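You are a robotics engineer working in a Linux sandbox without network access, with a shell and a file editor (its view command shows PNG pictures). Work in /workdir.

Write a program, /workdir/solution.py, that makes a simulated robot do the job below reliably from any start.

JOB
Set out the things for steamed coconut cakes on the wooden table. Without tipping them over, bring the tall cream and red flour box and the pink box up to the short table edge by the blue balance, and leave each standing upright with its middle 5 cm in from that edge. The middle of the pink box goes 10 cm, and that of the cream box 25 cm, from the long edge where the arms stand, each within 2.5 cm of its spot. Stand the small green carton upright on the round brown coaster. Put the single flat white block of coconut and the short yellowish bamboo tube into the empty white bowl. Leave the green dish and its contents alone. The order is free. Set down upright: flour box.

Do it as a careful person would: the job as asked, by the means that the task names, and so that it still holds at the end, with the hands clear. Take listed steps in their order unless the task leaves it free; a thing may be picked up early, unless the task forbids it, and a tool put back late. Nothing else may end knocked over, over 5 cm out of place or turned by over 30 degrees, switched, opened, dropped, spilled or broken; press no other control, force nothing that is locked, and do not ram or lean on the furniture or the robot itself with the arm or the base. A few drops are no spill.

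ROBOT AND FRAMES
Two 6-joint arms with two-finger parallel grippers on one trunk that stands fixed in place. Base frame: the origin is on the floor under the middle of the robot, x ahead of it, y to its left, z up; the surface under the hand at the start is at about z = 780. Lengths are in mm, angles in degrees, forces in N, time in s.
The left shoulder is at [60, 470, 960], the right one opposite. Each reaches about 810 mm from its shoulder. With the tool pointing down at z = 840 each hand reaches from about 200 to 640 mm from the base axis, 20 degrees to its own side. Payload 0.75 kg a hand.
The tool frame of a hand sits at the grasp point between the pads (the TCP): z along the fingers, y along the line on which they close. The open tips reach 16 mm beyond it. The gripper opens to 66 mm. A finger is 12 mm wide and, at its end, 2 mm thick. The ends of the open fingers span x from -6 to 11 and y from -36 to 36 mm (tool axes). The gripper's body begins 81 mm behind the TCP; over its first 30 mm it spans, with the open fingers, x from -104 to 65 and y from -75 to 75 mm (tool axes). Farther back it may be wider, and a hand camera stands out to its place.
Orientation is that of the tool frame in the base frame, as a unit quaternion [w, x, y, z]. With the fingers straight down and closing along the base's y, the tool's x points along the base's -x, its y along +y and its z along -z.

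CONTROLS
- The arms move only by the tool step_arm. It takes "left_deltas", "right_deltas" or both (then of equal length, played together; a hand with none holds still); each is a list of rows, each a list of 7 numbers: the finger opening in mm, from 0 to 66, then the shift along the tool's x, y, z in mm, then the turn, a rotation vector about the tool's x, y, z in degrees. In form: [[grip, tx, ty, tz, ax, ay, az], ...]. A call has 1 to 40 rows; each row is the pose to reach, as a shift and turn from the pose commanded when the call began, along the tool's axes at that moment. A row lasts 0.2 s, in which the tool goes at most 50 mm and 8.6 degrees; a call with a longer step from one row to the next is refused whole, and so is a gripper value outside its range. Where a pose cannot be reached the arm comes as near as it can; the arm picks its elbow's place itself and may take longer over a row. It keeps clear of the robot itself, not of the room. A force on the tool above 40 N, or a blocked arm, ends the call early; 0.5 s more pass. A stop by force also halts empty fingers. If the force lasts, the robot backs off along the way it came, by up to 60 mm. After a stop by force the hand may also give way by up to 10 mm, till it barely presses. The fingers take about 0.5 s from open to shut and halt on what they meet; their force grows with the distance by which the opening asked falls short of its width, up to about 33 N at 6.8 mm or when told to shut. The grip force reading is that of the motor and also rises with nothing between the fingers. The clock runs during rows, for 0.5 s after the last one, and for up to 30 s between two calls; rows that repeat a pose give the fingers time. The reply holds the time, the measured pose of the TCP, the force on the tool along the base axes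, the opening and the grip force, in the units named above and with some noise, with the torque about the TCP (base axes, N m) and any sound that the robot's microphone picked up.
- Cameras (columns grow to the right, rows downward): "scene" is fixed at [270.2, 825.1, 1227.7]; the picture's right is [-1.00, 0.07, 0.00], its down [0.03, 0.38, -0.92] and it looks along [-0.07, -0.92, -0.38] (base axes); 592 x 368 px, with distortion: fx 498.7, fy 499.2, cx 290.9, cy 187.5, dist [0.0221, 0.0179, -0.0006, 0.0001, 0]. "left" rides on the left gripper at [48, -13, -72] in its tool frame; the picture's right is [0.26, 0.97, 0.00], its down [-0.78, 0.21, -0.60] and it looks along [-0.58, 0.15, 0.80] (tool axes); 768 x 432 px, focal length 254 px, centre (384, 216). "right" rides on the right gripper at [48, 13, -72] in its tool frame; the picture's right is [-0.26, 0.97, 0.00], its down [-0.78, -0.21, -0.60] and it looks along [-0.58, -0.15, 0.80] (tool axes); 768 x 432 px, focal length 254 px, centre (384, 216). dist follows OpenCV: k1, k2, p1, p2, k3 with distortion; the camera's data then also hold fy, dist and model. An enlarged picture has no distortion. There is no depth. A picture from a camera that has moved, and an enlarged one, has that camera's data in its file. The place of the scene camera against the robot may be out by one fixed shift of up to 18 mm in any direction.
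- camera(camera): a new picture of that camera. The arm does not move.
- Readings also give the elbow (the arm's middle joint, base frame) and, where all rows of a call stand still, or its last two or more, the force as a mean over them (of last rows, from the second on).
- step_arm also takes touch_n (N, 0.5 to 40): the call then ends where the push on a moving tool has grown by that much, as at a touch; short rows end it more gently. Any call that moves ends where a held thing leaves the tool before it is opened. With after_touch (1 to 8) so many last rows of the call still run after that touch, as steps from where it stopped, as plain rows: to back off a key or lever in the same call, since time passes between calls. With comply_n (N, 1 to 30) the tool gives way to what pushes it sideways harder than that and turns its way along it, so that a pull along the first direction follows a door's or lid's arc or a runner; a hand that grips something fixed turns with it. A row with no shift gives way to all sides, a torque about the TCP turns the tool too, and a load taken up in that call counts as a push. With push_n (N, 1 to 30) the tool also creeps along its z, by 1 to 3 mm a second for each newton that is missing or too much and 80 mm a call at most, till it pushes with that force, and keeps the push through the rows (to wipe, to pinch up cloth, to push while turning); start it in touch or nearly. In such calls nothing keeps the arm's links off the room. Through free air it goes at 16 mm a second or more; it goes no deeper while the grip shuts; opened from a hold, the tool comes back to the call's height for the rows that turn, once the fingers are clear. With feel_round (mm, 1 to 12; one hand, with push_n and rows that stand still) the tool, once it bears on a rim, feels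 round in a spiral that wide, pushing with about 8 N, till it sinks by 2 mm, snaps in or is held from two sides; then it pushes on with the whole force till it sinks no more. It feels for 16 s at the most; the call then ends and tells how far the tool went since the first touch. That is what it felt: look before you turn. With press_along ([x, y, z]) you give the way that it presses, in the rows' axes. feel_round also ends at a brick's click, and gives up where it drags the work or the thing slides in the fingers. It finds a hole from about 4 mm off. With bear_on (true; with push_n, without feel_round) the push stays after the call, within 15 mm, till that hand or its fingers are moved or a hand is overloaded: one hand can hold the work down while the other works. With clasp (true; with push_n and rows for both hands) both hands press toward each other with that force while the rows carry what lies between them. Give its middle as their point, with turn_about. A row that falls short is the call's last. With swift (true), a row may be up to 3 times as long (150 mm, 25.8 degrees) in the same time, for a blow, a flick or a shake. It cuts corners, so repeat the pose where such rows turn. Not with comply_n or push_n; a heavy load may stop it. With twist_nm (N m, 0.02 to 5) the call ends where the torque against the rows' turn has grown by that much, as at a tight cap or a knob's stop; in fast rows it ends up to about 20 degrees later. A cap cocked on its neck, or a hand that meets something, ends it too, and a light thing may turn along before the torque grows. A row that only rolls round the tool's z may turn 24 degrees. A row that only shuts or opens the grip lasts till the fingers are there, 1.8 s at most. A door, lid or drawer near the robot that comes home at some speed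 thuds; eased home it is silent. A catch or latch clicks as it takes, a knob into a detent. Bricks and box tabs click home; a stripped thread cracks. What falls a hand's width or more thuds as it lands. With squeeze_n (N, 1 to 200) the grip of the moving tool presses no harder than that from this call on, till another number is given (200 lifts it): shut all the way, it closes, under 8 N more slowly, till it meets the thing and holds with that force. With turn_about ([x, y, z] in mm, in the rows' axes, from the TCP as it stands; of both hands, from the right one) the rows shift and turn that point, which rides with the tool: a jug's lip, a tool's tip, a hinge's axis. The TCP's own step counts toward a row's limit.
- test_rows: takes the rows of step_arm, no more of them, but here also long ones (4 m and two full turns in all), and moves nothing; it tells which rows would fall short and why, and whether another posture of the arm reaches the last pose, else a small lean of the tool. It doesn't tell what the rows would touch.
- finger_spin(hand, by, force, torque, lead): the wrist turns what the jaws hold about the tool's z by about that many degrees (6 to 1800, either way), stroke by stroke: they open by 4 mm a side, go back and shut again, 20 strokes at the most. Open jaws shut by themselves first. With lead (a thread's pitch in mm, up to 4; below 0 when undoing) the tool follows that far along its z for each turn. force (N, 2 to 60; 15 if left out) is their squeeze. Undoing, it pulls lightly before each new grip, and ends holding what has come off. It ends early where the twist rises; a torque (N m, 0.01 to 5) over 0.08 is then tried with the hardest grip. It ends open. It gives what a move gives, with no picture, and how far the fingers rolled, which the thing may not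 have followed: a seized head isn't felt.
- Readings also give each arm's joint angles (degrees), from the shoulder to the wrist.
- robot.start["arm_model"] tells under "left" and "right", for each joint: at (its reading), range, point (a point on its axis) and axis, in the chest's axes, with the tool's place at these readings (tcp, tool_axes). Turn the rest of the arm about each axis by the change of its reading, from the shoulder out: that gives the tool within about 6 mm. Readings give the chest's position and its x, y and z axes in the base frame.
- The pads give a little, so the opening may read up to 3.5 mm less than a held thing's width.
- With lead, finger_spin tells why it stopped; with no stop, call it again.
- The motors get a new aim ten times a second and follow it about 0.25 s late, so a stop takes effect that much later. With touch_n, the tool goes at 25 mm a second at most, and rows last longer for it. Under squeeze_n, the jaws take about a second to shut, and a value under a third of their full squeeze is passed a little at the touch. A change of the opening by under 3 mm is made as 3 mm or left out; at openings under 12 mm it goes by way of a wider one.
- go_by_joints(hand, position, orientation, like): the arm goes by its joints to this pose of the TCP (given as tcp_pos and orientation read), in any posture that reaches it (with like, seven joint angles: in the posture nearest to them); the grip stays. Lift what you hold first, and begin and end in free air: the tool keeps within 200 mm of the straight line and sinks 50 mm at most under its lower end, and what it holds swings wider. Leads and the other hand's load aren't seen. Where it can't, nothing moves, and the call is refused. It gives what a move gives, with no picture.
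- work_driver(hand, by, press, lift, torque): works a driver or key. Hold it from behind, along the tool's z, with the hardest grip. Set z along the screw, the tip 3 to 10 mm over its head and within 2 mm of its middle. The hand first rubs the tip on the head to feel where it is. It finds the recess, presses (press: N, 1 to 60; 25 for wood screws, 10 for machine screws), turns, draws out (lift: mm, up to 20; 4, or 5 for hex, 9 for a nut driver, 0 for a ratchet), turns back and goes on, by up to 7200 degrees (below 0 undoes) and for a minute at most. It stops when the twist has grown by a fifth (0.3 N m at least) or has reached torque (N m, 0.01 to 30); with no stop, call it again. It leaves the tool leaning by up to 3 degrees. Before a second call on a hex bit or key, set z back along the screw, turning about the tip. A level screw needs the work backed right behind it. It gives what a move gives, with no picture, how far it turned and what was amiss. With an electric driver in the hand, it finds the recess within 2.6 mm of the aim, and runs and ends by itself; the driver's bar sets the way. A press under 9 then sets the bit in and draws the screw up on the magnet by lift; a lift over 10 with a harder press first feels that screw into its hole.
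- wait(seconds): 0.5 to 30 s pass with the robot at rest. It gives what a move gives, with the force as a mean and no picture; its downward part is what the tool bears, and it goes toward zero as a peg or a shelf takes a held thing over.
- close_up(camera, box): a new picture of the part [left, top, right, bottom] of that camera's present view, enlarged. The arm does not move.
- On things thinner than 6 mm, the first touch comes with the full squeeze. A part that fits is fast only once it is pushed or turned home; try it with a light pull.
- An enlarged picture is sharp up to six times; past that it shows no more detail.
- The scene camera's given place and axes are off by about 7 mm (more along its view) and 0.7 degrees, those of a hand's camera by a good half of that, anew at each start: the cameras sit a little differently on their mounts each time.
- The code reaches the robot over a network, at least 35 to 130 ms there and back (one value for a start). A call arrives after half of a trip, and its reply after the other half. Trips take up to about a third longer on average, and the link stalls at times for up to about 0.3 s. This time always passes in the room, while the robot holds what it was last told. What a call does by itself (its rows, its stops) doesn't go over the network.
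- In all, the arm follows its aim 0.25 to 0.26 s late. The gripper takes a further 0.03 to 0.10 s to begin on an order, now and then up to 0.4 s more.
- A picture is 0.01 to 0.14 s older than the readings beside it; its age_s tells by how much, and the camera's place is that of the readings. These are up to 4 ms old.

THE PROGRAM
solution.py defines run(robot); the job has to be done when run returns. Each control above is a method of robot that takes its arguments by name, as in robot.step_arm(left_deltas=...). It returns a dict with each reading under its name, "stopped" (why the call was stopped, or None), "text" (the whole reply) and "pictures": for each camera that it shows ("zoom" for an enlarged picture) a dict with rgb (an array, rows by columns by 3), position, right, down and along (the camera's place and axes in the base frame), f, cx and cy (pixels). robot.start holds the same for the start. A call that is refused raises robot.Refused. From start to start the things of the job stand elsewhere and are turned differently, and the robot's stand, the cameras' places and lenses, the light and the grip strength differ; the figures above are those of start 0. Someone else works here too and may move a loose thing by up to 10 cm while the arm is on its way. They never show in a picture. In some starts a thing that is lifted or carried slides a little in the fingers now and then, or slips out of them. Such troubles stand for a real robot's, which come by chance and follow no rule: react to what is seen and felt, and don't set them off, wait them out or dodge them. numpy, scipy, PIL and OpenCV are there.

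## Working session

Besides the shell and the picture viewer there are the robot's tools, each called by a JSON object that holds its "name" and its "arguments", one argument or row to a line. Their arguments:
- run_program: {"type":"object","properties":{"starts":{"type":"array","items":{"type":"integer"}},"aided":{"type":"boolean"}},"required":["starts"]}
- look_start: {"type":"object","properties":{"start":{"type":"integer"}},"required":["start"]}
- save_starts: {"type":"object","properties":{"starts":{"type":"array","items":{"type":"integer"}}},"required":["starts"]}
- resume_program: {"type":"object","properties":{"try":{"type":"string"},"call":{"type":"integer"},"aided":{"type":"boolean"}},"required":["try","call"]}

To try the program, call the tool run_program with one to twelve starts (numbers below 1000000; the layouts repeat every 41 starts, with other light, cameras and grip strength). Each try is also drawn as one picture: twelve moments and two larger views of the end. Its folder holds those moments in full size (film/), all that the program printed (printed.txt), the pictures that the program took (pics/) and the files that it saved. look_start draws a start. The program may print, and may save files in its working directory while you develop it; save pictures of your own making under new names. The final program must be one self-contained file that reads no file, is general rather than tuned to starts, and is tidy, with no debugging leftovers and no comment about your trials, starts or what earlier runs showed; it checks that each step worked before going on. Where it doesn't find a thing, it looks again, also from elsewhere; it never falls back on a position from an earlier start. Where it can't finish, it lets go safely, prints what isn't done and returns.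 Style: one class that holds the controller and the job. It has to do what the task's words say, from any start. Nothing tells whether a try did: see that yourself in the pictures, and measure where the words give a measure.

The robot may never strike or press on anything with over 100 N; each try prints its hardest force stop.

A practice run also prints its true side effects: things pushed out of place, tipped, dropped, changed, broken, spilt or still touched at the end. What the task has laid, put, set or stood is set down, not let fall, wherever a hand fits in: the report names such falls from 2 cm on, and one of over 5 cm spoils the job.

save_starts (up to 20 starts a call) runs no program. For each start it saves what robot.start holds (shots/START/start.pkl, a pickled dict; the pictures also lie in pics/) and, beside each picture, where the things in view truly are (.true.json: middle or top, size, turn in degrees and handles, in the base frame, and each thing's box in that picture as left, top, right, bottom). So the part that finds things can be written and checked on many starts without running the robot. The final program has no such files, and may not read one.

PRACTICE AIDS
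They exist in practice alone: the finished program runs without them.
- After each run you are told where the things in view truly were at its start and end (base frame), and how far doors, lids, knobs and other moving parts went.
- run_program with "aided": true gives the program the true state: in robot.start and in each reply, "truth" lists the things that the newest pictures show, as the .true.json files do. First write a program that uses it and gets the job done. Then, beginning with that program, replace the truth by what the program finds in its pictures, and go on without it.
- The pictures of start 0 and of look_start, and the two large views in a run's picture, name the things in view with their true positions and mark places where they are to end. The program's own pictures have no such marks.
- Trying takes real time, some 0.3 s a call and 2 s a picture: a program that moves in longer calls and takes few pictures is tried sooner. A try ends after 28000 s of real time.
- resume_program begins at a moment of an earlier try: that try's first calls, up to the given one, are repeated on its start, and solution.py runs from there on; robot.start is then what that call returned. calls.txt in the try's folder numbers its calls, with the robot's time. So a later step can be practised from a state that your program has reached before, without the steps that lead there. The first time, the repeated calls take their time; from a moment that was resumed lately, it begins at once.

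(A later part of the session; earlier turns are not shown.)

View /workdir/runs/005_start3/film.png

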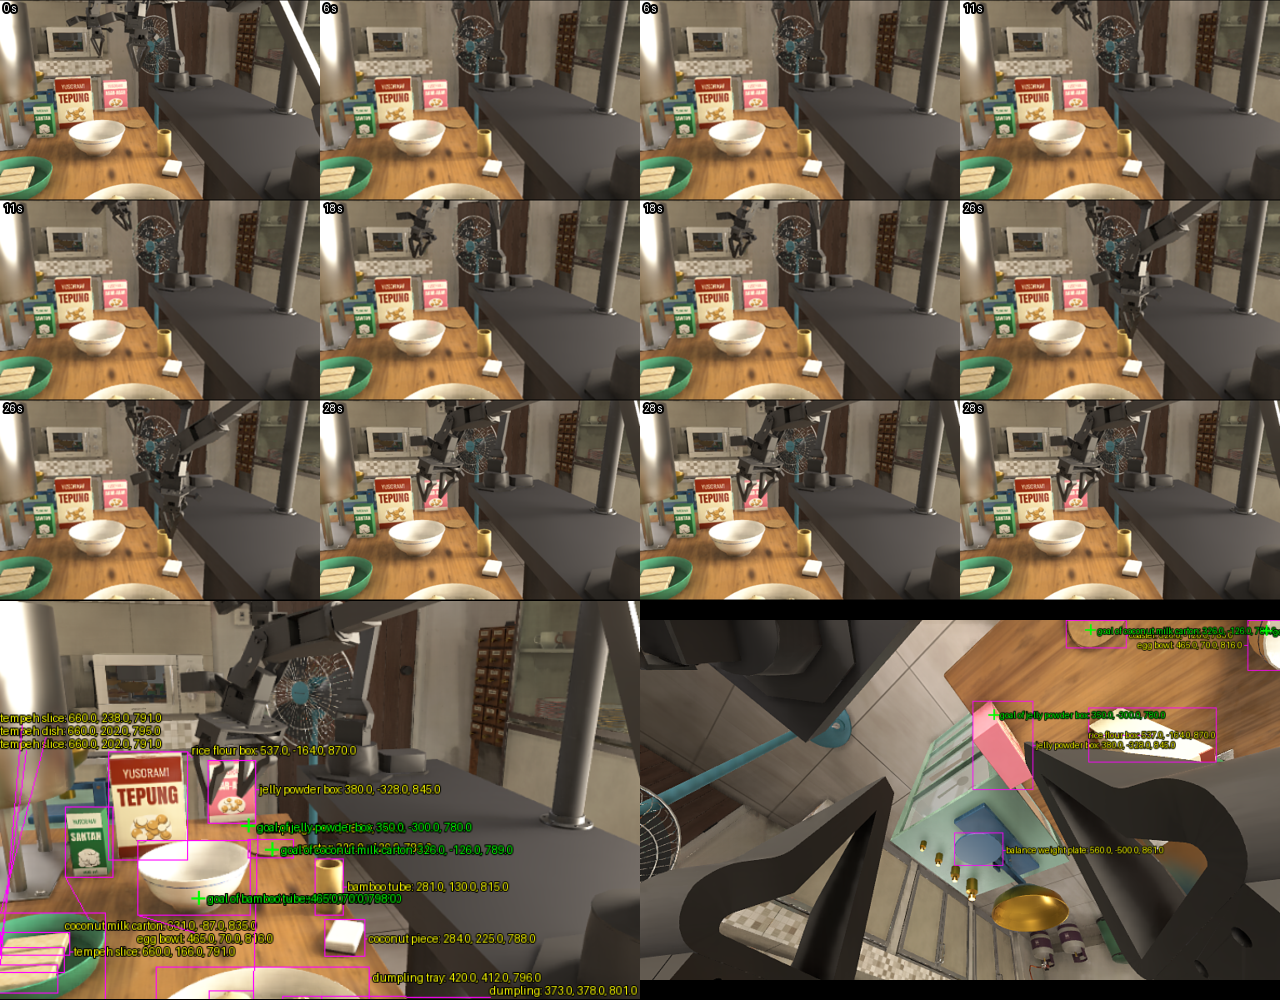

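```bash
cd /workdir; python3 -c "
import cv2, numpy as np
d='runs/005_start3/pics/'
n=['002_left','005_right','007_right','009_right','023_left','026_left','028_left','019_right']
ims=[cv2.imread(d+x+'.png') for x in n]
cv2.imwrite('view/a.png',np.vstack([np.hstack(ims[i:i+2]) for i in range(0,8,2)]))
"
```

```text
(no output)
```

View /workdir/view/a.png

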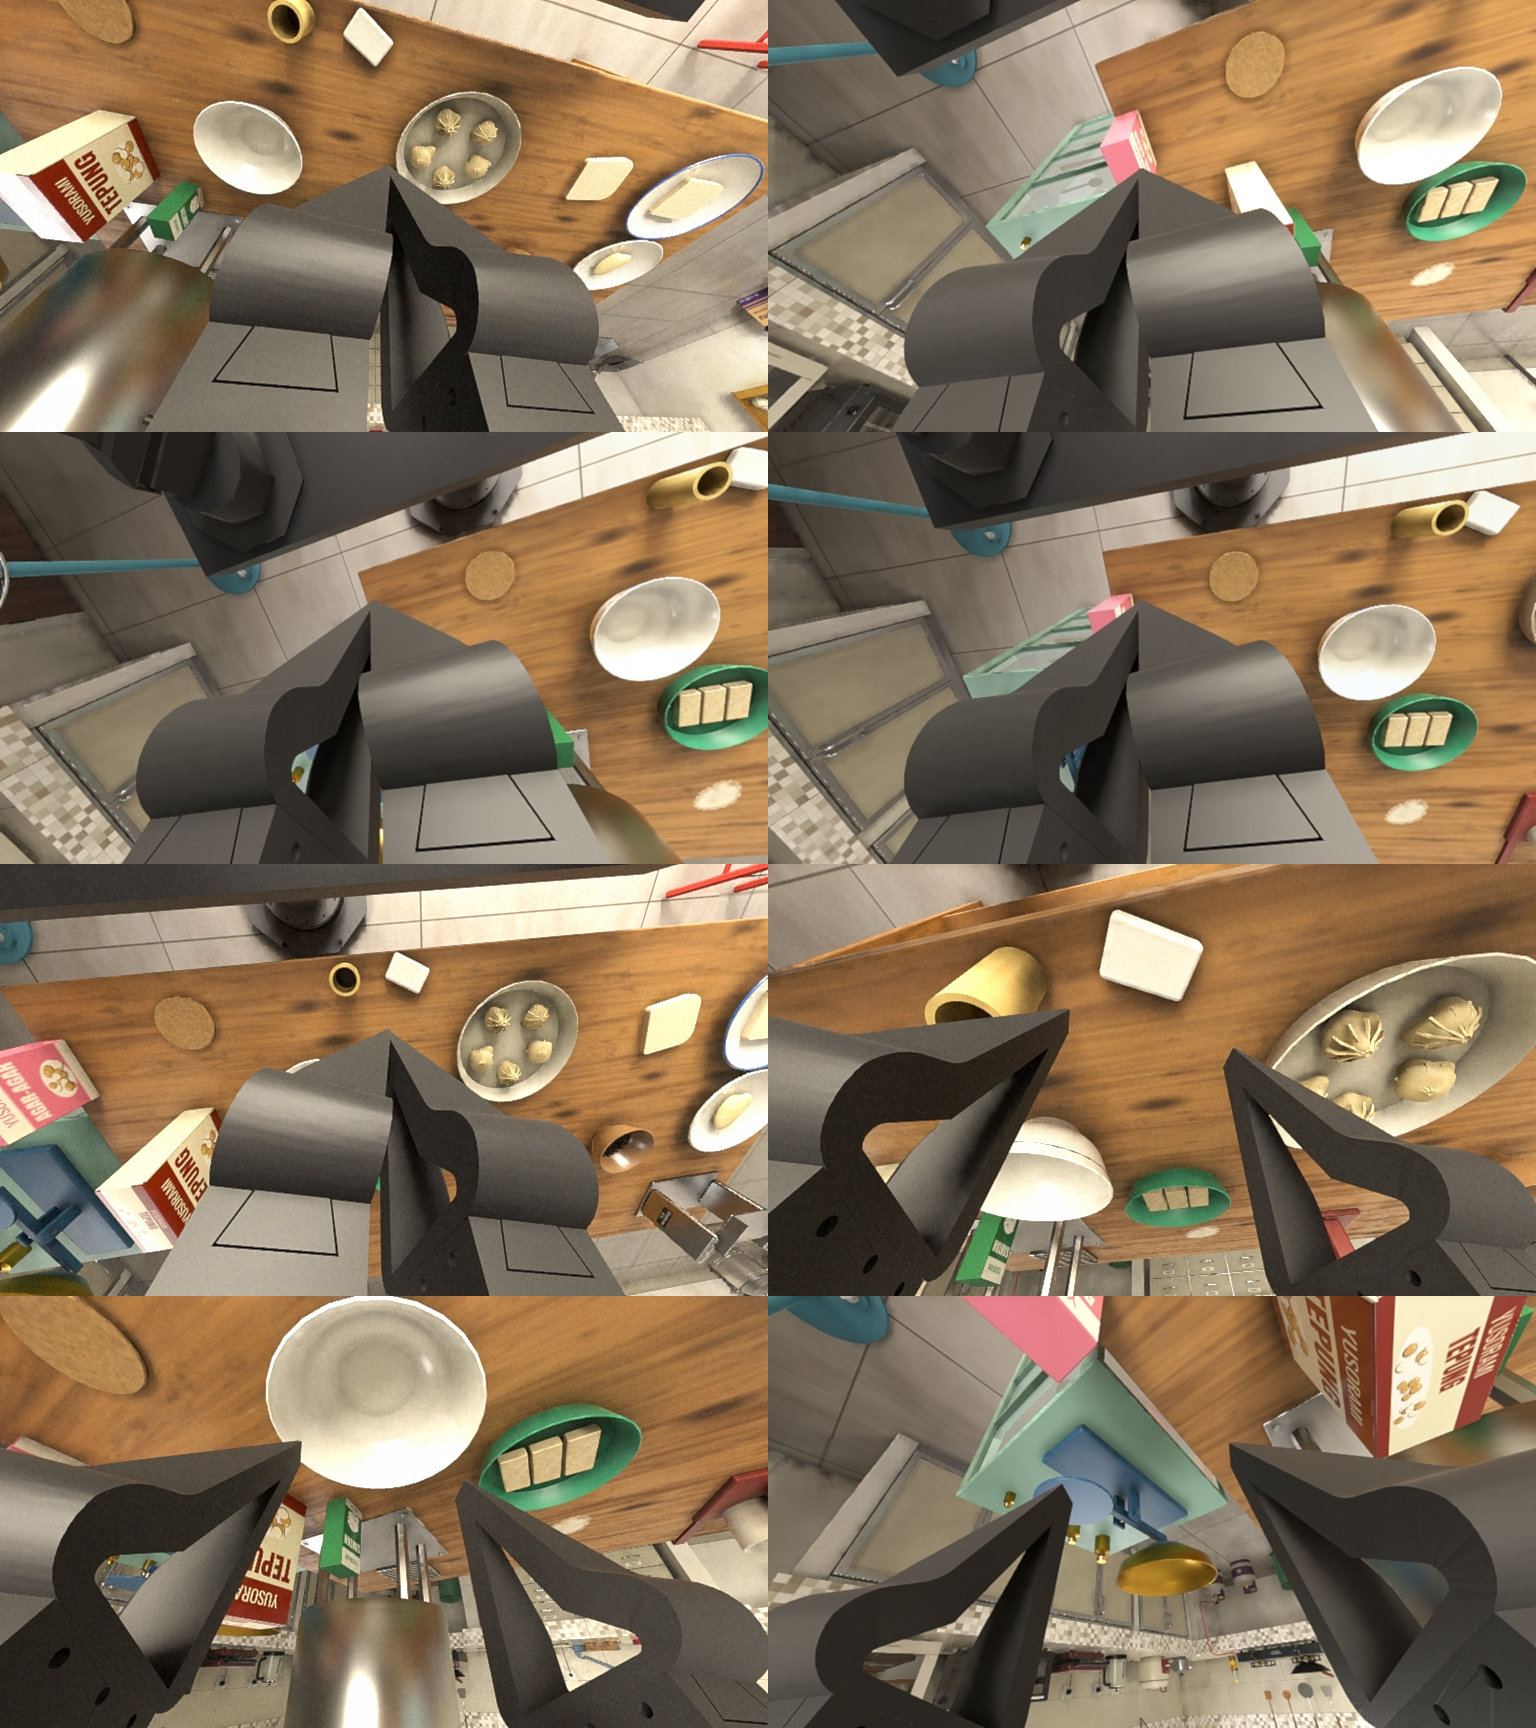

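```bash
cd /workdir; python3 -c "
import pickle
L=pickle.load(open('runs/005_start3/log.pkl','rb'))
t=L[1][4]['truth']
print(type(t)); print(t if not isinstance(t,dict) else {k:v for k,v in t.items()})
" | cut -c1-3500; cat shots/3/pics/000_left.true.json | cut -c1-2500
```

```text
<class 'list'>
[{'name': 'jelly powder box', 'centre': [380.0, -328.0, 845.0], 'size': [100.0, 40.0, 130.0], 'yaw': 0.0, 'tilt': 0, 'foot_top_z': [780.0, 910.0]}, {'name': 'rice flour box', 'centre': [537.0, -164.0, 870.0], 'size': [120.0, 55.0, 180.0], 'yaw': 0.0, 'tilt': 0, 'foot_top_z': [780.0, 960.0]}, {'name': 'coconut milk carton', 'centre': [631.0, -87.0, 835.0], 'size': [55.0, 35.0, 110.0], 'yaw': 174.0, 'tilt': 0, 'foot_top_z': [780.0, 890.0]}, {'name': 'coaster', 'centre': [326.0, -126.0, 783.0], 'size': [84.0, 84.0, 6.0], 'yaw': 85.0, 'tilt': 0, 'foot_top_z': [780.0, 786.0]}, {'name': 'coconut piece', 'centre': [284.0, 225.0, 788.0], 'size': [60.0, 40.0, 16.0], 'yaw': 61.0, 'tilt': 0, 'foot_top_z': [780.0, 796.0]}, {'name': 'egg bowl', 'centre': [465.0, 70.0, 816.0], 'size': [160.0, 152.0, 71.0], 'yaw': 90.0, 'tilt': 0, 'foot_top_z': [780.0, 851.0]}, {'name': 'bamboo tube', 'centre': [281.0, 130.0, 815.0], 'size': [41.0, 35.0, 70.0], 'yaw': 14.0, 'tilt': 0, 'foot_top_z': [780.0, 850.0]}, {'name': 'balance weight plate', 'centre': [560.0, -500.0, 861.0], 'moves': 'turns', 'axis': [0.0, 1.0, 0.0], 'pivot': [560.0, -500.0, 832.0], 'now': 0.0, 'shut_open': [0.0, 12.0]}, {'name': 'balance beam', 'centre': [670.0, -500.0, 832.0], 'moves': 'turns', 'axis': [0.0, 1.0, 0.0], 'pivot': [670.0, -500.0, 832.0], 'now': -0.0, 'shut_open': [0.0, 7.0]}, {'name': 'dumpling', 'centre': [373.0, 378.0, 801.0], 'size': [43.0, 43.0, 33.0], 'yaw': -13.0, 'tilt': 0, 'foot_top_z': [784.0, 817.0]}, {'name':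 'market balance', 'centre': [670.0, -500.0, 802.0], 'size': [300.0, 100.0, 85.0], 'yaw': 0.0, 'tilt': 0, 'foot_top_z': [760.0, 845.0]}, {'name': 'dumpling', 'centre': [440.0, 352.0, 799.0], 'size': [43.0, 43.0, 34.0], 'yaw': 0.0, 'tilt': 16, 'foot_top_z': [775.0, 823.0]}, {'name': 'balance goods pan', 'centre': [780.0, -500.0, 885.0], 'moves': 'turns', 'axis': [0.0, 1.0, 0.0], 'pivot': [780.0, -500.0, 832.0], 'now': 0.0, 'shut_open': [0.0, 12.0]}, {'name': 'dumpling', 'centre': [374.0, 446.0, 801.0], 'size': [44.0, 43.0, 34.0], 'yaw': 85.0, 'tilt': 0, 'foot_top_z': [784.0, 818.0]}, {'name': 'dumpling tray', 'centre': [420.0, 412.0, 796.0], 'size': [220.0, 209.0, 31.0], 'yaw': 0.0, 'tilt': 0, 'foot_top_z': [780.0, 811.0]}, {'name': 'dumpling', 'centre': [478.0, 412.0, 801.0], 'size': [43.0, 43.0, 33.0], 'yaw': -22.0, 'tilt': 0, 'foot_top_z': [784.0, 817.0]}]
{"time_s": 0.0, "things": [{"name": "jelly powder box", "centre": [380.0, -328.0, 845.0], "size": [100.0, 40.0, 130.0], "yaw": 0.0, "tilt": 0, "foot_top_z": [780.0, 910.0], "box": [0, 1, 38, 73]}, {"name": "rice flour box", "centre": [537.0, -164.0, 870.0], "size": [120.0, 55.0, 180.0], "yaw": 0.0, "tilt": 0, "foot_top_z": [780.0, 960.0], "box": [95, 128, 223, 305]}, {"name": "coconut milk carton", "centre": [631.0, -87.0, 835.0], "size": [55.0, 35.0, 110.0], "yaw": 174.0, "tilt": 0, "foot_top_z": [780.0, 890.0], "box": [243, 214, 280, 288]}, {"name": "coaster", "centre": [326.0, -126.0, 783.0], "size": [84.0, 84.0, 6.0], "yaw": 85.0, "tilt": 0, "foot_top_z": [780.0, 786.0], "box": [157, 0, 246, 41]}, {"name": "coconut piece", "centre": [284.0, 225.0, 788.0], "size": [60.0, 40.0, 16.0], "yaw": 61.0, "tilt": 0, "foot_top_z": [780.0, 796.0], "box": [525, 0, 595, 68]}, {"name": "egg bowl", "centre": [465.0, 70.0, 816.0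], "size": [160.0, 152.0, 71.0], "yaw": 90.0, "tilt": 0, "foot_top_z": [780.0, 851.0], "box": [308, 118, 443, 231]}, {"name": "bamboo tube", "centre": [281.0, 130.0, 815.0], "size": [41.0, 35.0, 70.0], "yaw": 14.0, "tilt": 0, "foot_top_z": [780.0, 850.0], "box": [452, 0, 525, 36]}, {"name": "balance weight plate", "centre": [560.0, -500.0, 861.0], "moves": "turns", "axis": [0.0, 1.0, 0.0], "pivot": [560.0, -500.0, 832.0], "now": 0.0, "shut_open": [0.0, 12.0]}, {"name": "balance beam", "centre": [670.0, -500.0, 832.0], "moves": "turns", "axis": [0.0, 1.0, 0.0], "pivot": [670.0, -500.0, 832.0], "now": -0.0, "shut_open": [0.0, 7.0]}, {"name": "market balance", "centre": [670.0, -500.0, 802.0], "size": [300.0, 100.0, 85.0], "yaw": 0.0, "tilt": 0, "foot_top_z": [760.0, 845.0]}, {"name": "dumpling", "centre": [440.0, 352.0, 799.0], "size": [43.0, 43.0, 34.0], "yaw": 0.0, "tilt": 16, "foot_top_z": [775.0, 823.0], "box": [552, 168, 590, 196]}, {"name": "dumpling", "centre": [373.0, 378.0, 801.0], "size": [43.0, 43.0, 33.0], "yaw": -13.0, "tilt": 0, "foot_top_z": [784.0, 817.0], "box": [599, 121, 643, 158]}, {"name": "balance goods pan", "centre": [780.0, -500.0, 885.0], "moves": "turns", "axis": [0.0, 1.0, 0.0], "pivot": [780.0, -500.0, 832.0], "now": 0.0, "shut_open": [0.0, 12.0]}, {"name": "tempeh slice", "centre": [660.0, 166.0, 791.0], "size": [70.0, 32.0, 14.0], "yaw": 0.0, "tilt": 0, "foot_top_z": [784.0, 798.0], "box": [394, 241, 419, 269]}, {"name": "tempeh slice", "centre": [660.0, 202.0, 791.0], "size": [70.0, 32.0, 14.0], "yaw": 0.0, "tilt": 
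```

```bash
cd /workdir; mkdir -p dev; cat > dev/pnp0.py <<'EOF'
import json,pickle,sys,numpy as np
from scipy.spatial.transform import Rotation as Rot
from scipy.optimize import least_squares
def pts(t):
    c=np.array(t['centre']); s=np.array(t['size']); R=Rot.from_euler('z',t['yaw'],degrees=True).as_matrix()
    n=t['name']
    if n in('rice flour box','jelly powder box','coconut milk carton','tempeh slice','coconut piece'):
        P=np.array([[a,b,d] for a in(-1,1) for b in(-1,1) for d in(-1,1)])*s/2
    elif n=='coaster':
        a=np.linspace(0,2*np.pi,48); P=np.vstack([np.c_[42*np.cos(a),42*np.sin(a),z+0*a] for z in(-3,3)])
    elif n=='egg bowl':
        a=np.linspace(0,2*np.pi,48); P=np.vstack([np.c_[80*np.cos(a),80*np.sin(a),34+0*a],np.c_[35*np.cos(a),35*np.sin(a),-36+0*a]])
    elif n=='tempeh dish':
        a=np.linspace(0,2*np.pi,48); P=np.vstack([np.c_[85*np.cos(a),85*np.sin(a),15+0*a],np.c_[65*np.cos(a),65*np.sin(a),-15+0*a]])
    elif n=='dumpling tray':
        a=np.linspace(0,2*np.pi,48); P=np.vstack([np.c_[110*np.cos(a),110*np.sin(a),15+0*a],np.c_[90*np.cos(a),90*np.sin(a),-15+0*a]])
    else: return None
    return P@R.T+c
def q2R(q): return Rot.from_quat([q[1], q[2], q[3], q[0]]).as_matrix()
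for s in list(range(43))+[44,82,85]:
    d=pickle.load(open(f'shots/{s}/start.pkl','rb'))
    for h in('right','left'):
        p=d['pictures'][h]; C=p['position']; R=np.array([p['right'],p['down'],p['along']]).T
        obs=[]
        for t in json.load(open(f'shots/{s}/pics/000_{h}.true.json'))['things']:
            if 'box' in t and 'size' in t and 'centre' in t and pts(t) is not None:
                b=np.array(t['box'],float); ok=np.array([b[0]>0,b[1]>0,b[2]<768,b[3]<432])
                if not ok.all(): continue
                obs.append((pts(t),b,ok,t['name']))
        def res(x):
            R2=Rot.from_rotvec(x[3:],degrees=True).as_matrix()@R; o=[]
            for P,b,ok,_ in obs:
                q=(P-C-x[:3])@R2; uv=q[:,:2]/q[:,2:]*p['f']+[384,216]
                o+=list((np.r_[uv.min(0),uv.max(0)]-b)[ok])
            return np.r_[o,x[:3]/30]
        if len(obs)<4: continue
        r=least_squares(res,np.zeros(6),loss='soft_l1')
        Rt=q2R(d[h+'_orientation']); tcp=np.array(d[h+'_tcp_pos']); dR=Rot.from_rotvec(r.x[3:],degrees=True).as_matrix()
        dt=C+r.x[:3]+dR@(tcp-C)-tcp
        print(s,h,len(obs),'f',p['f'],'dC',np.round(r.x[:3],1),'dR',np.round(r.x[3:],2),'dTCP',np.round(dt,1),'rms',round(np.sqrt(np.mean(r.fun[:-3]**2)),2))
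EOF
python3 dev/pnp0.py
```

```text
0 left 8 f 254.5 dC [ 0.  21.7  6.2] dR [-0.44  1.16 -1.27] dTCP [-1.2 20.1  5.2] rms 21.45
2 right 4 f 254.5 dC [-14.6   1.5   6.7] dR [-1.52  0.46 -0.24] dTCP [-15.2  -0.6   6.7] rms 7.94
2 left 6 f 254.5 dC [ 0.  -1.8  9.8] dR [-0.71  2.51  3.73] dTCP [-4.1  0.3  7.6] rms 13.94
3 left 6 f 254.5 dC [ -1.  -36.3  32.4] dR [ 4.22 -1.29 -2.46] dTCP [  1.3 -33.1  34.6] rms 6.8
5 left 5 f 254.5 dC [-0.7  0.2  4.1] dR [-1.05  1.39 -0.68] dTCP [-2.4 -1.7  2.8] rms 3.88
6 right 5 f 254.5 dC [-9.8 14.3 -4.4] dR [-3.36 -3.61 -0.79] dTCP [-5.6  9.5 -0.3] rms 5.89
7 left 5 f 254.5 dC [-47.    2.5   2.8] dR [ 0.06 -5.94  2.39] dTCP [-40.3   4.7   8.1] rms 15.62
8 right 5 f 254.5 dC [-0.7  6.5  7.9] dR [ 1.42  2.08 -0.52] dTCP [-3.5  7.9  5.9] rms 1.23
9 right 4 f 254.5 dC [-37.8  17.4  -3. ] dR [-0.84 -6.61 -3.41] dTCP [-30.8  13.4   3.2] rms 18.36
9 left 7 f 254.5 dC [-6.9 -6.  -7.4] dR [-0.97 -2.46  1.74] dTCP [-4.2 -5.7 -5.5] rms 1.43
10 left 8 f 254.5 dC [-4.4 12.8 40.7] dR [-2.19  2.62 -1.63] dTCP [-7.3  9.  38.4] rms 7.03
11 right 5 f 254.5 dC [-8.4  3.9  6.8] dR [-1.31 -1.15 -0.98] dTCP [-7.2  1.4  8.1] rms 6.28
11 left 4 f 254.5 dC [-30.4 138.1 -71.8] dR [-19.79 -12.21  -9.64] dTCP [-16.3 105.4 -59.2] rms 33.68
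12 right 5 f 254.5 dC [-4.8  0.9  2.8] dR [-1.36  0.17  2.07] dTCP [-4.6  1.   2.9] rms 16.12
12 left 8 f 254.5 dC [ 4.3 -4.  -7.8] dR [ 1.24 -3.72  3.04] dTCP [ 8.1  0.2 -4.2] rms 16.5
13 left 4 f 254.5 dC [15.   6.9 11.8] dR [-2.    4.4  -0.19] dTCP [9.4 4.1 7.8] rms 8.91
14 right 6 f 254.5 dC [-2.1 14.5 -2.9] dR [-4.2  -1.16 -2.44] dTCP [-1.3  7.2 -0.8] rms 13.74
14 left 7 f 254.5 dC [-4.4 48.8 38.8] dR [-2.52  0.53 -6.11] dTCP [-4.  40.4 38. ] rms 23.79
15 left 4 f 254.5 dC [-62.  104.4 -22.5] dR [-13.61 -11.48  -9.21] dTCP [-48.2  79.4 -11.6] rms 24.31
16 left 9 f 254.5 dC [ 8.1  5.3 17.5] dR [-0.35  4.85  3.53] dTCP [ 0.8  7.7 13.5] rms 12.29
17 right 4 f 254.5 dC [ 1.1 -0.4  4.2] dR [ 0.41  3.93 -1.07] dTCP [-4.2 -0.7  1.1] rms 10.12
17 left 9 f 254.5 dC [-7.5  4.4  2.7] dR [-2.26  0.36 -0.18] dTCP [-8.   1.4  1.9] rms 30.88
18 right 5 f 254.5 dC [  7.2 -18.1  15.4] dR [-0.26  4.71  3.93] dTCP [  2.  -15.4  11.8] rms 26.07
18 left 7 f 254.5 dC [ 7.9 12.3 18.2] dR [-2.77  1.28 -5.32] dTCP [ 7.1  4.5 16.7] rms 8.56
19 right 6 f 254.5 dC [-8.7 -1.7  2.6] dR [ 0.63  1.71 -0.91] dTCP [-11.1  -1.6   1.1] rms 15.14
19 left 7 f 254.5 dC [-1.4 -2.4  4.1] dR [-2.79  1.47 -0.06] dTCP [-3.3 -6.   2.3] rms 2.07
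20 right 4 f 254.5 dC [7.5 6.8 3.7] dR [ 1.73  2.67 -4.94] dTCP [2.8 5.2 1.2] rms 5.94
21 right 4 f 254.5 dC [-4.3 -5.5  3.6] dR [0.68 1.82 2.11] dTCP [-6.2 -2.9  1.9] rms 10.47
21 left 7 f 254.5 dC [ 2.7 -0.8  5.4] dR [0.4  1.68 0.63] dTCP [0.4 0.2 4.1] rms 2.23
22 right 4 f 254.5 dC [-4.8  8.7 -3. ] dR [ 0.56  0.17 -2.4 ] dTCP [-5.5  7.4 -3.3] rms 9.8
22 left 8 f 254.5 dC [ 5.7  8.5 10.2] dR [-3.79  3.29 -0.52] dTCP [1.5 3.2 6.8] rms 7.52
23 right 5 f 254.5 dC [ 7.9 -3.7  1.7] dR [-0.84  0.15  3.26] dTCP [ 8.4 -2.   1.8] rms 20.96
23 left 5 f 254.5 dC [ 4.9 42.2 22. ] dR [-4.13  1.12 -4.26] dTCP [ 4.1 33.3 20.4] rms 23.27
24 right 4 f 254.5 dC [-29.8   9.1  -6.7] dR [-1.75 -6.43  0.94] dTCP [-21.8   7.9  -0.3] rms 18.28
24 left 8 f 254.5 dC [-4.2 -2.9  2.7] dR [-1.62  0.41  0.47] dTCP [-4.8 -4.6  2. ] rms 14.28
25 left 4 f 254.5 dC [14.6  3.4 18.6] dR [1.57 2.03 3.03] dTCP [11.2  7.9 17.3] rms 6.95
26 right 5 f 254.5 dC [-6.8  3.   2.9] dR [-2.62 -2.39  0.84] dTCP [-3.6  0.6  5.6] rms 6.14
26 left 6 f 254.5 dC [ 6.5 20.4 15.5] dR [-3.8   1.41  0.63] dTCP [ 4.5 16.1 13.5] rms 13.75
27 left 8 f 254.5 dC [-8.   4.4  5.8] dR [-0.87 -0.09 -0.71] dTCP [-7.7  2.7  5.7] rms 6.81
28 left 7 f 254.5 dC [1.3 0.3 8.5] dR [-1.57  2.78 -0.  ] dTCP [-2.3 -1.8  6. ] rms 6.29
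29 left 4 f 254.5 dC [-4.3 -8.   0.8] dR [-0.47 -1.19 -2.39] dTCP [ -2.3 -10.6   1.7] rms 0.93
30 right 4 f 254.5 dC [ 3.9  3.3 -3.4] dR [ 1.27 -0.14  1.81] dTCP [ 4.4  6.4 -3.5] rms 8.96
30 left 8 f 254.5 dC [-4.8 19.4 19.1] dR [-2.99  1.42 -0.  ] dTCP [-6.6 15.5 17.3] rms 20.92
31 right 4 f 254.5 dC [3.1 2.1 6.2] dR [-2.34 -0.4  -3.7 ] dTCP [ 2.5 -3.9  7.3] rms 17.12
31 left 4 f 254.5 dC [ 58.7 148.8  43. ] dR [-19.44  11.14  -9.42] dTCP [ 43.2 116.1  36.2] rms 27.61
32 left 4 f 254.5 dC [-5.5 -3.3  1.8] dR [-1.54  0.77  0.19] dTCP [-6.5 -5.1  0.9] rms 13.27
33 right 4 f 254.5 dC [ 2.7 -1.8  4.6] dR [-2.69  0.88 -1.25] dTCP [ 1.3 -6.2  4.6] rms 13.08
34 right 4 f 254.5 dC [-0.8  2.   2.5] dR [-2.83 -1.05 -0.81] dTCP [ 0.3 -2.3  4.1] rms 1.65
34 left 7 f 254.5 dC [-7.4 -2.5 -3.9] dR [ 2.9  -2.36  0.17] dTCP [-4.5  1.3 -1.1] rms 1.01
35 right 4 f 254.5 dC [-28.2  10.3   4.6] dR [-2.24 -3.7  -0.27] dTCP [-23.9   7.5   8.3] rms 21.06
35 left 8 f 254.5 dC [-0.5 -3.6  1.1] dR [-0.41 -0.5  -0.16] dTCP [ 0.1 -4.2  1.4] rms 1.46
36 right 7 f 254.5 dC [ 1.7 -0.7  4.3] dR [-0.59  2.09 -2.24] dTCP [-1.6 -3.3  2.8] rms 15.19
36 left 6 f 254.5 dC [ 3.5  1.6 -1.5] dR [-0.66  1.78 -2.15] dTCP [ 1.7 -1.  -3.1] rms 1.45
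37 left 6 f 254.5 dC [-0.9 -7.9 12.6] dR [-0.09 -0.07  2.02] dTCP [-1.3 -6.3 12.6] rms 5.58
38 left 5 f 254.5 dC [-3.4  9.2 16.7] dR [-3.61  2.22  1.06] dTCP [-6.5  5.4 14.1] rms 29.97
39 right 6 f 254.5 dC [-11.   7.   4.] dR [-3.1  -3.76  0.28] dTCP [-6.4  3.4  8.1] rms 16.12
39 left 8 f 254.5 dC [-5.7 -4.2  2.8] dR [-1.29  0.03  3.62] dTCP [-6.7 -2.9  2.4] rms 2.74
40 left 7 f 254.5 dC [3.8 3.7 4.5] dR [-2.06  3.52  1.87] dTCP [-1.2  2.5  1.2] rms 4.66
41 right 4 f 254.5 dC [ 5.7 -1.4  1.9] dR [-1.56  0.38  0.13] dTCP [ 5.2 -3.3  2. ] rms 16.14
41 left 7 f 254.5 dC [ 7.5  6.4 -7.1] dR [1.92 1.69 0.16] dTCP [ 5.3  9.  -8. ] rms 16.89
44 right 4 f 254.5 dC [3.1 8.9 6.2] dR [-2.02 -1.04 -3.72] dTCP [3.4 3.2 7.7] rms 4.81
44 left 5 f 254.5 dC [-13.2 -16.3  -2.9] dR [ 0.77 -5.72 -1.1 ] dTCP [ -5.9 -16.4   2.5] rms 10.7
82 left 7 f 254.5 dC [14.2  8.  -5.6] dR [ 0.43  2.12 -0.12] dTCP [11.5  8.5 -7.2] rms 8.14
85 right 5 f 254.5 dC [5.7 4.5 3.3] dR [-2.01 -0.19 -3.48] dTCP [ 5.  -0.9  4. ] rms 8.25
85 left 8 f 254.5 dC [-14.4  -1.1  -0.1] dR [ 0.4  -5.5  -3.43] dTCP [-6.9 -3.8  5. ] rms 7.99
```

```bash
cd /workdir; cat > dev/kin.py <<'EOF'
import numpy as np
from scipy.spatial.transform import Rotation as Rot

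def q2R(q): return Rot.from_quat([q[1], q[2], q[3], q[0]]).as_matrix()
DOWN = np.diag([-1., 1., -1.])
def rz(a): return Rot.from_euler('z', a, degrees=True).as_matrix()
def ori(az=0, tilt=0, spin=0):
    return rz(az) @ Rot.from_euler('y', -tilt, degrees=True).as_matrix() @ DOWN @ rz(spin)

class Kin:
    """waist, shoulder, elbow, forearm roll, wrist pitch, tool roll (own sign convention)"""
    def __init__(self, start, hand):
        m = start['arm_model'][hand]
        P = np.array(m['point']) + start['chest position']
        self.S = P[1]
        self.L1 = np.linalg.norm(P[3]-P[1]); self.L2 = np.linalg.norm(P[5]-P[3])
        self.L3 = np.linalg.norm(np.array(m['tcp']) + start['chest position'] - P[5])
        self.sign = m['axis'][0][2]
    def ik(self, p, R):
        p = np.atleast_2d(p); R = np.reshape(R, (-1, 3, 3))
        w = p - self.L3*R[:, :, 2] - self.S
        az = np.arctan2(w[:, 1], w[:, 0]); r = np.hypot(w[:, 0], w[:, 1]); d = np.linalg.norm(w, axis=1)
        c = (d*d - self.L1**2 - self.L2**2)/(2*self.L1*self.L2)
        bend = np.arccos(np.clip(c, -1, 1))
        up = np.arctan2(r, w[:, 2]) - np.arctan2(self.L2*np.sin(bend), self.L1+self.L2*np.cos(bend))
        fo = up + bend
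        f = np.stack([np.sin(fo)*np.cos(az), np.sin(fo)*np.sin(az), np.cos(fo)], 1)
        y = np.stack([-np.sin(az), np.cos(az), 0*az], 1)
        x = np.cross(y, f)
        z = R[:, :, 2]
        pitch = np.arccos(np.clip((f*z).sum(1), -1, 1))
        roll = np.arctan2((y*z).sum(1), (x*z).sum(1))
        y2 = np.cross(f, z); y2 /= np.linalg.norm(y2, axis=1, keepdims=True)
        spin = np.arctan2((np.cross(y2, R[:, :, 1])*z).sum(1), (y2*R[:, :, 1]).sum(1))
        return np.degrees(np.stack([az, up, bend, roll, pitch, spin], 1)), d
    def fk(self, q):
        az, up, bend, roll, pitch, spin = q
        ry = lambda a: Rot.from_euler('y', a, degrees=True).as_matrix()
        R1 = rz(az) @ ry(up); R2 = R1 @ ry(bend); R3 = R2 @ rz(roll) @ ry(pitch) @ rz(spin)
        return self.S + self.L1*R1[:, 2] + self.L2*R2[:, 2] + self.L3*R3[:, 2], R3

if __name__ == '__main__':
    import pickle
    s = pickle.load(open('shots/3/start.pkl', 'rb'))
    L = pickle.load(open('runs/005_start3/log.pkl', 'rb'))
    K = {h: Kin(s, h) for h in ('left', 'right')}
    print(vars(K['left']))
    for e in L:
        if e[0] == 'move':
            h, r = e[1], e[4]
            q, d = K[h].ik(r[h+'_tcp_pos'], q2R(r[h+'_orientation']))
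            print(h, np.round(q[0], 1), r[h+'_joint angles'], np.round(K[h].fk(q[0])[0]-r[h+'_tcp_pos'], 2))
EOF
python3 dev/kin.py; python3 -c "
import json,glob,collections
S=collections.defaultdict(set)
for f in glob.glob('shots/*/pics/*.true.json'):
    for t in json.load(open(f))['things']:
        if 'size' in t: S[t['name']].add(tuple(t['size']))
for k,v in S.items(): print(k,v if len(v)<4 else len(v))
import pickle
print({tuple(round(pickle.load(open(f,'rb'))['pictures'][h]['f'],1) for h in ('left','right')) for f in glob.glob('shots/*/start.pkl')})
print({tuple(sorted(pickle.load(open(f,'rb'))['pictures']['left'])) for f in glob.glob('shots/*/start.pkl')})
"
```

```text
{'S': array([ 59.9, 469.8, 959.9]), 'L1': np.float64(305.849587215677), 'L2': np.float64(299.98956648523625), 'L3': np.float64(199.72288301544222), 'sign': -1.0}
left [-44.7   4.9  69.1  -0.3 106.3 -44.7] [44.8, -6.3, 0.0, 80.2, 0.4, 106.4, 44.7] [ 0. -0.  0.]
right [ 45.3   5.2  69.9  -0.4 106.2  45. ] [45.2, -6.1, 0.0, 81.0, -0.3, 106.3, 45.0] [0. 0. 0.]
right [ 38.2  14.4  53.7  13.7 125.5  44.8] [38.2, 3.2, 0.0, 64.9, 13.7, 125.6, 44.6] [-0.  0.  0.]
right [ 41.9  21.1  46.6  11.2 125.5  38. ] [41.9, 9.9, 0.0, 57.9, 11.2, 125.5, 37.9] [0. 0. 0.]
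right [ 11.2   6.7  73.2  12.5 119.3  35.4] [11.2, -4.5, 0.0, 84.4, 12.6, 119.3, 35.4] [-0.  0.  0.]
right [ 16.8 -10.  116.8   1.3  75.2  36.6] [16.8, -21.3, 0.0, 128.0, 1.3, 75.3, 36.6] [ 0. -0. -0.]
right [18.8 -6.8 94.7  1.  93.2 39. ] [18.8, -18.0, 0.0, 106.0, 1.1, 93.2, 38.9] [-0.  0. -0.]
right [ 32.   16.2  80.  -15.1  73.4  55.4] [31.9, 4.9, 0.0, 91.3, -15.1, 73.4, 55.2] [0. 0. 0.]
right [ 34.   -4.   84.8   0.9 100.8  54.4] [34.0, -15.3, 0.0, 96.0, 0.9, 100.7, 54.3] [ 0. -0. -0.]
left [-48.   31.4  38.2 -10.5 125.3 -34.9] [48.0, 20.2, 0.0, 49.5, 10.6, 125.3, 34.9] [-0.  0.  0.]
left [-47.2  13.6 108.5   0.9  57.1 -28.9] [47.2, 2.4, 0.0, 119.7, -0.8, 57.1, 28.8] [-0. -0.  0.]
left [-45.8  31.7  72.    2.8  59.5  -8.6] [45.8, 20.4, 0.0, 83.3, -2.8, 59.6, 8.5] [ 0. -0. -0.]
jelly powder box {(100.0, 40.0, 130.0)}
rice flour box {(120.0, 55.0, 180.0)}
coconut milk carton {(55.0, 35.0, 110.0)}
coaster {(84.0, 84.0, 6.0)}
coconut piece {(60.0, 40.0, 16.0)}
egg bowl {(160.0, 152.0, 71.0)}
bamboo tube {(41.0, 35.0, 70.0)}
market balance {(300.0, 100.0, 85.0)}
dumpling {(44.0, 43.0, 34.0), (43.0, 43.0, 33.0), (43.0, 43.0, 34.0)}
tempeh slice {(70.0, 32.0, 14.0)}
tempeh dish {(170.0, 162.0, 31.0)}
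wooden table {(790.0, 1440.0)}
dumpling tray {(220.0, 209.0, 31.0)}
coffee bean bowl {(120.0, 114.0, 61.0)}
{(254.5, 254.5)}
{('age_s', 'along', 'cx', 'cy', 'down', 'f', 'position', 'rgb', 'right')}
```

```bash
cd /workdir; sed '/^if __name__/,$d' dev/kin.py > solution.py; cat >> solution.py <<'EOF'
import pickle
def run(robot):
    log = []
    s = robot.start
    T = {t['name']: t for t in s['truth']}
    K = {h: Kin(s, h) for h in ('left', 'right')}
    cmd = {h: (np.array(s[h+'_tcp_pos']), q2R(s[h+'_orientation'])) for h in ('left', 'right')}
    def ok(h, p, R):
        q, d = K[h].ik(p, R); q = q[0]
        return d[0] < 592 and 15 < q[4] < 121 and abs(q[5]) < 165 and q[2] < 160 and q[1] < 78
    def move(h, p, R, grip):
        p0, R0 = cmd[h]; p = np.array(p, float)
        d = R0.T @ (p - p0)
        w = Rot.from_matrix(R0.T @ R).as_rotvec(degrees=True)
        n = int(max(2, np.ceil(np.linalg.norm(d)/35), np.ceil(np.linalg.norm(w)/7.5)))
        for i in range(1, n+1):
            if not ok(h, p0+(p-p0)*i/n, R0 @ Rot.from_rotvec(w*i/n, degrees=True).as_matrix()):
                print('skip', h, p); return False
        rows = [[grip, *(d*(i+1)/n), *(w*(i+1)/n)] for i in range(n)]
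        r = robot.step_arm(**{h+'_deltas': [[float(v) for v in x] for x in rows]})
        cmd[h] = (p, R)
        log.append(('move', h, p, R, r))
        r = robot.wait(seconds=0.5)
        log.append(('wait', h, p, R, r))
        for t in r['truth']: T[t['name']] = t
        return True
    def look(c):
        r = robot.camera(camera=c)
        log.append(('cam', c, None, None, r))
        for t in r['truth']: T[t['name']] = t
    def ml(h, p, R, g):
        if move(h, p, R, g): look(h)
    def zoom(h):
        pic = s['pictures']['scene']
        q = cmd[h][0] - 70*cmd[h][1][:, 2] - pic['position']
        u = pic['f']*(q@pic['right'])/(q@pic['along'])+pic['cx']; v = pic['f']*(q@pic['down'])/(q@pic['along'])+pic['cy']
        k = 150*pic['f']/(q@pic['along'])
        try:
            r = robot.close_up(camera='scene', box=[int(max(0, u-k)), int(max(0, v-k)), int(min(592, u+k)), int(min(368, v+k))])
            log.append(('zoom', h, None, None, r))
        except robot.Refused as e: print(e)
    ml('left', [280, 250, 1120], ori(-10, 0), 0)
    ml('right', [280, -300, 1150], ori(0, -8), 0)
    ml('right', [280, -300, 1150], ori(0, -8), 66)
    ml('right', [330, -200, 1120], ori(40, 0), 66)
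    ml('right', [400, -380, 1130], ori(60, 0), 0)
    ml('right', [420, -200, 1080], ori(-50, 5), 0)
    for n, top, tilts in (('jelly powder box', 910, (0, 20)), ('rice flour box', 960, (10, 28))):
        c = T[n]['centre']
        for tl in tilts:
            R = ori(0, tl)
            move('right', [min(c[0], 450), c[1], 1060], ori(0, 15), 66)
            ml('right', np.array([c[0], c[1], top+10]) - 60*R[:, 2], R, 66)
            ml('right', np.array([c[0], c[1], top+10]) - 20*R[:, 2], R, 66)
    move('right', [350, -300, 1080], ori(0, 5), 66)
    c = T['coaster']['centre']
    ml('right', [c[0]-30, c[1], 1020], ori(30, 0), 35)
    ml('right', [260, -420, 1100], ori(0, 0), 66)
    ml('left', [330, 100, 1090], ori(-40, 0), 0)
    ml('left', [330, 100, 1090], ori(-40, 0), 66)
    ml('left', [300, 30, 1050], ori(-10, 5), 66)
    for az in (0, 45, 90, -45, -90):
        if move('left', [380, 200, 930], ori(az, 0), 66): zoom('left'); look('left')
    if move('left', [380, 200, 930], ori(0, 0), 0): zoom('left')
    for n, z in (('coconut piece', 900), ('bamboo tube', 930), ('egg bowl', 930)):
        c = T[n]['centre']
        R = ori(-40, 20)
        ml('left', np.array([c[0], c[1], z]) - 30*R[:, 2], R, 66)
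    pickle.dump((s, T, log), open('log.pkl', 'wb'))
EOF
```

```text
(no output)
```

{"name": "run_program", "arguments": {
  "starts": [5,13,16],
  "aided": true
}}

```text
start 5: the program ran to its end; ended at 102 s after 99 calls; force stops 0; side effects: none; picture: runs/006_start5/film.png
truly, at the start (base frame, mm): jelly powder box middle [255.0, -273.0, 845.0], turned 0.0 degrees; rice flour box middle [416.0, -252.0, 870.0], turned 0.0 degrees; coconut milk carton middle [464.0, -176.0, 835.0], turned -86.0 degrees; coaster middle [287.0, -165.0, 783.0], turned 4.0 degrees; coconut piece middle [369.0, 133.0, 788.0], turned -26.0 degrees; egg bowl middle [430.0, -38.0, 816.0], turned 87.0 degrees; bamboo tube middle [288.0, 70.0, 815.0], turned -80.0 degrees; balance weight plate middle [510.0, -550.0, 861.0], turned to 0.0 degrees (shut 0.0, open 12.0); dumpling middle [390.0, 240.0, 799.0], turned 0.0 degrees; dumpling middle [323.0, 266.0, 801.0], turned -13.0 degrees; balance beam middle [620.0, -550.0, 832.0], turned to -0.0 degrees (shut 0.0, open 7.0); dumpling tray middle [370.0, 300.0, 796.0], turned 0.0 degrees; dumpling middle [428.0, 300.0, 801.0], turned -22.0 degrees; tempeh slice middle [610.0, 54.0, 791.0], turned 0.0 degrees; dumpling middle [324.0, 334.0, 801.0], turned 85.0 degrees; tempeh slice middle [610.0, 90.0, 791.0], turned 0.0 degrees
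truly, at the end (base frame, mm): jelly powder box middle [255.0, -273.0, 845.0], turned 0.0 degrees; rice flour box middle [416.0, -252.0, 870.0], turned 0.0 degrees; coconut milk carton middle [464.0, -176.0, 835.0], turned -86.0 degrees; coaster middle [287.0, -165.0, 783.0], turned 4.0 degrees; coconut piece middle [369.0, 133.0, 788.0], turned -26.0 degrees; egg bowl middle [430.0, -38.0, 816.0], turned 87.0 degrees; bamboo tube middle [288.0, 70.0, 815.0], turned -80.0 degrees; tempeh slice middle [610.0, 54.0, 791.0], turned 0.0 degrees; tempeh slice middle [610.0, 90.0, 791.0], turned 0.0 degrees; tempeh dish middle [610.0, 90.0, 795.0], turned 0.0 degrees; tempeh slice middle [610.0, 126.0, 791.0], turned 0.0 degrees; dumpling middle [390.0, 240.0, 799.0], turned 0.0 degrees; dumpling middle [323.0, 266.0, 801.0], turned -13.0 degrees; balance weight plate middle [510.0, -550.0, 861.0], turned to 0.0 degrees (shut 0.0, open 12.0); dumpling tray middle [370.0, 300.0, 796.0], turned 0.0 degrees
truly, parts that move: balance weight plate turns from 0 (shut) to 12 (open) degrees: 0 at the start, 0 to 0 on the way, 0 at the end; balance beam turns from 0 (shut) to 7 (open) degrees: -0 at the start, -0 to -0 on the way, -0 at the end; balance goods pan turns from 0 (shut) to 12 (open) degrees: 0 at the start, 0 to 0 on the way, 0 at the end

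start 13: the program ran to its end; ended at 100 s after 99 calls; force stops 0; side effects: none; picture: runs/006_start13/film.png
truly, at the start (base frame, mm): jelly powder box middle [379.0, -273.0, 845.0], turned 0.0 degrees; wooden table top [625.0, 300.0, 780.0], turned 0.0 degrees; rice flour box middle [524.0, -391.0, 870.0], turned 0.0 degrees; coconut milk carton middle [549.0, -115.0, 835.0], turned 106.0 degrees; coaster middle [362.0, -158.0, 783.0], turned 17.0 degrees; coconut piece middle [481.0, 218.0, 788.0], turned 126.0 degrees; egg bowl middle [473.0, 45.0, 816.0], turned -173.0 degrees; bamboo tube middle [308.0, 110.0, 815.0], turned 157.0 degrees; balance weight plate middle [510.0, -600.0, 861.0], turned to 0.0 degrees (shut 0.0, open 12.0); dumpling middle [439.0, 320.0, 799.0], turned 0.0 degrees; dumpling middle [372.0, 346.0, 801.0], turned -13.0 degrees
truly, at the end (base frame, mm): jelly powder box middle [379.0, -273.0, 845.0], turned 0.0 degrees; rice flour box middle [524.0, -391.0, 870.0], turned 0.0 degrees; coconut milk carton middle [549.0, -115.0, 835.0], turned 106.0 degrees; coaster middle [362.0, -158.0, 783.0], turned 17.0 degrees; coconut piece middle [481.0, 218.0, 788.0], turned 126.0 degrees; egg bowl middle [473.0, 45.0, 816.0], turned -173.0 degrees; bamboo tube middle [308.0, 110.0, 815.0], turned 157.0 degrees; tempeh slice middle [659.0, 134.0, 791.0], turned 0.0 degrees; tempeh slice middle [659.0, 170.0, 791.0], turned 0.0 degrees; tempeh dish middle [659.0, 170.0, 795.0], turned 0.0 degrees; tempeh slice middle [659.0, 206.0, 791.0], turned 0.0 degrees; dumpling middle [439.0, 320.0, 799.0], turned 0.0 degrees; dumpling middle [372.0, 346.0, 801.0], turned -13.0 degrees; dumpling tray middle [419.0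, 380.0, 796.0], turned 0.0 degrees; balance weight plate middle [510.0, -600.0, 861.0], turned to 0.0 degrees (shut 0.0, open 12.0)
truly, parts that move: balance weight plate turns from 0 (shut) to 12 (open) degrees: 0 at the start, 0 to 0 on the way, 0 at the end; balance beam turns from 0 (shut) to 7 (open) degrees: -0 at the start, -0 to -0 on the way, -0 at the end; balance goods pan turns from 0 (shut) to 12 (open) degrees: 0 at the start, 0 to 0 on the way, 0 at the end

start 16: the program ran to its end; ended at 96 s after 99 calls; force stops 0; side effects: none; picture: runs/006_start16/film.png
truly, at the start (base frame, mm): jelly powder box middle [265.0, -182.0, 845.0], turned 0.0 degrees; wooden table top [625.0, 350.0, 780.0], turned 0.0 degrees; rice flour box middle [502.0, -189.0, 870.0], turned 0.0 degrees; coconut milk carton middle [545.0, -98.0, 835.0], turned 69.0 degrees; coaster middle [394.0, -98.0, 783.0], turned 174.0 degrees; coconut piece middle [418.0, 233.0, 788.0], turned 180.0 degrees; egg bowl middle [378.0, 73.0, 816.0], turned -93.0 degrees; bamboo tube middle [248.0, 4.0, 815.0], turned -40.0 degrees; balance weight plate middle [510.0, -550.0, 861.0], turned to 0.0 degrees (shut 0.0, open 12.0); tempeh slice middle [557.0, 184.0, 791.0], turned 0.0 degrees; tempeh slice middle [557.0, 220.0, 791.0], turned 0.0 degrees; tempeh dish middle [557.0, 220.0, 795.0], turned 0.0 degrees; dumpling middle [337.0, 370.0, 799.0], turned 0.0 degrees; tempeh slice middle [557.0, 256.0, 791.0], turned 0.0 degrees; dumpling middle [270.0, 396.0, 801.0], turned -13.0 degrees
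truly, at the end (base frame, mm): jelly powder box middle [265.0, -182.0, 845.0], turned 0.0 degrees; wooden table top [625.0, 350.0, 780.0], turned 0.0 degrees; rice flour box middle [502.0, -189.0, 870.0], turned 0.0 degrees; coconut milk carton middle [545.0, -98.0, 835.0], turned 69.0 degrees; coaster middle [394.0, -98.0, 783.0], turned 174.0 degrees; coconut piece middle [418.0, 233.0, 788.0], turned 180.0 degrees; egg bowl middle [378.0, 73.0, 816.0], turned -93.0 degrees; bamboo tube middle [248.0, 4.0, 815.0], turned -40.0 degrees; tempeh slice middle [557.0, 184.0, 791.0], turned 0.0 degrees; tempeh slice middle [557.0, 220.0, 791.0], turned 0.0 degrees; tempeh dish middle [557.0, 220.0, 795.0], turned 0.0 degrees; tempeh slice middle [557.0, 256.0, 791.0], turned 0.0 degrees; dumpling middle [337.0, 370.0, 799.0], turned 0.0 degrees; dumpling middle [270.0, 396.0, 801.0], turned -13.0 degrees; balance weight plate middle [510.0, -550.0, 861.0], turned to 0.0 degrees (shut 0.0, open 12.0); dumpling tray middle [317.0, 430.0, 796.0], turned 0.0 degrees
truly, parts that move: balance weight plate turns from 0 (shut) to 12 (open) degrees: 0 at the start, 0 to 0 on the way, 0 at the end; balance beam turns from 0 (shut) to 7 (open) degrees: -0 at the start, -0 to -0 on the way, -0 at the end
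```

```bash
ls /workdir/runs
```

```text
004_start3
005_start3
006_start13
006_start16
006_start5
```

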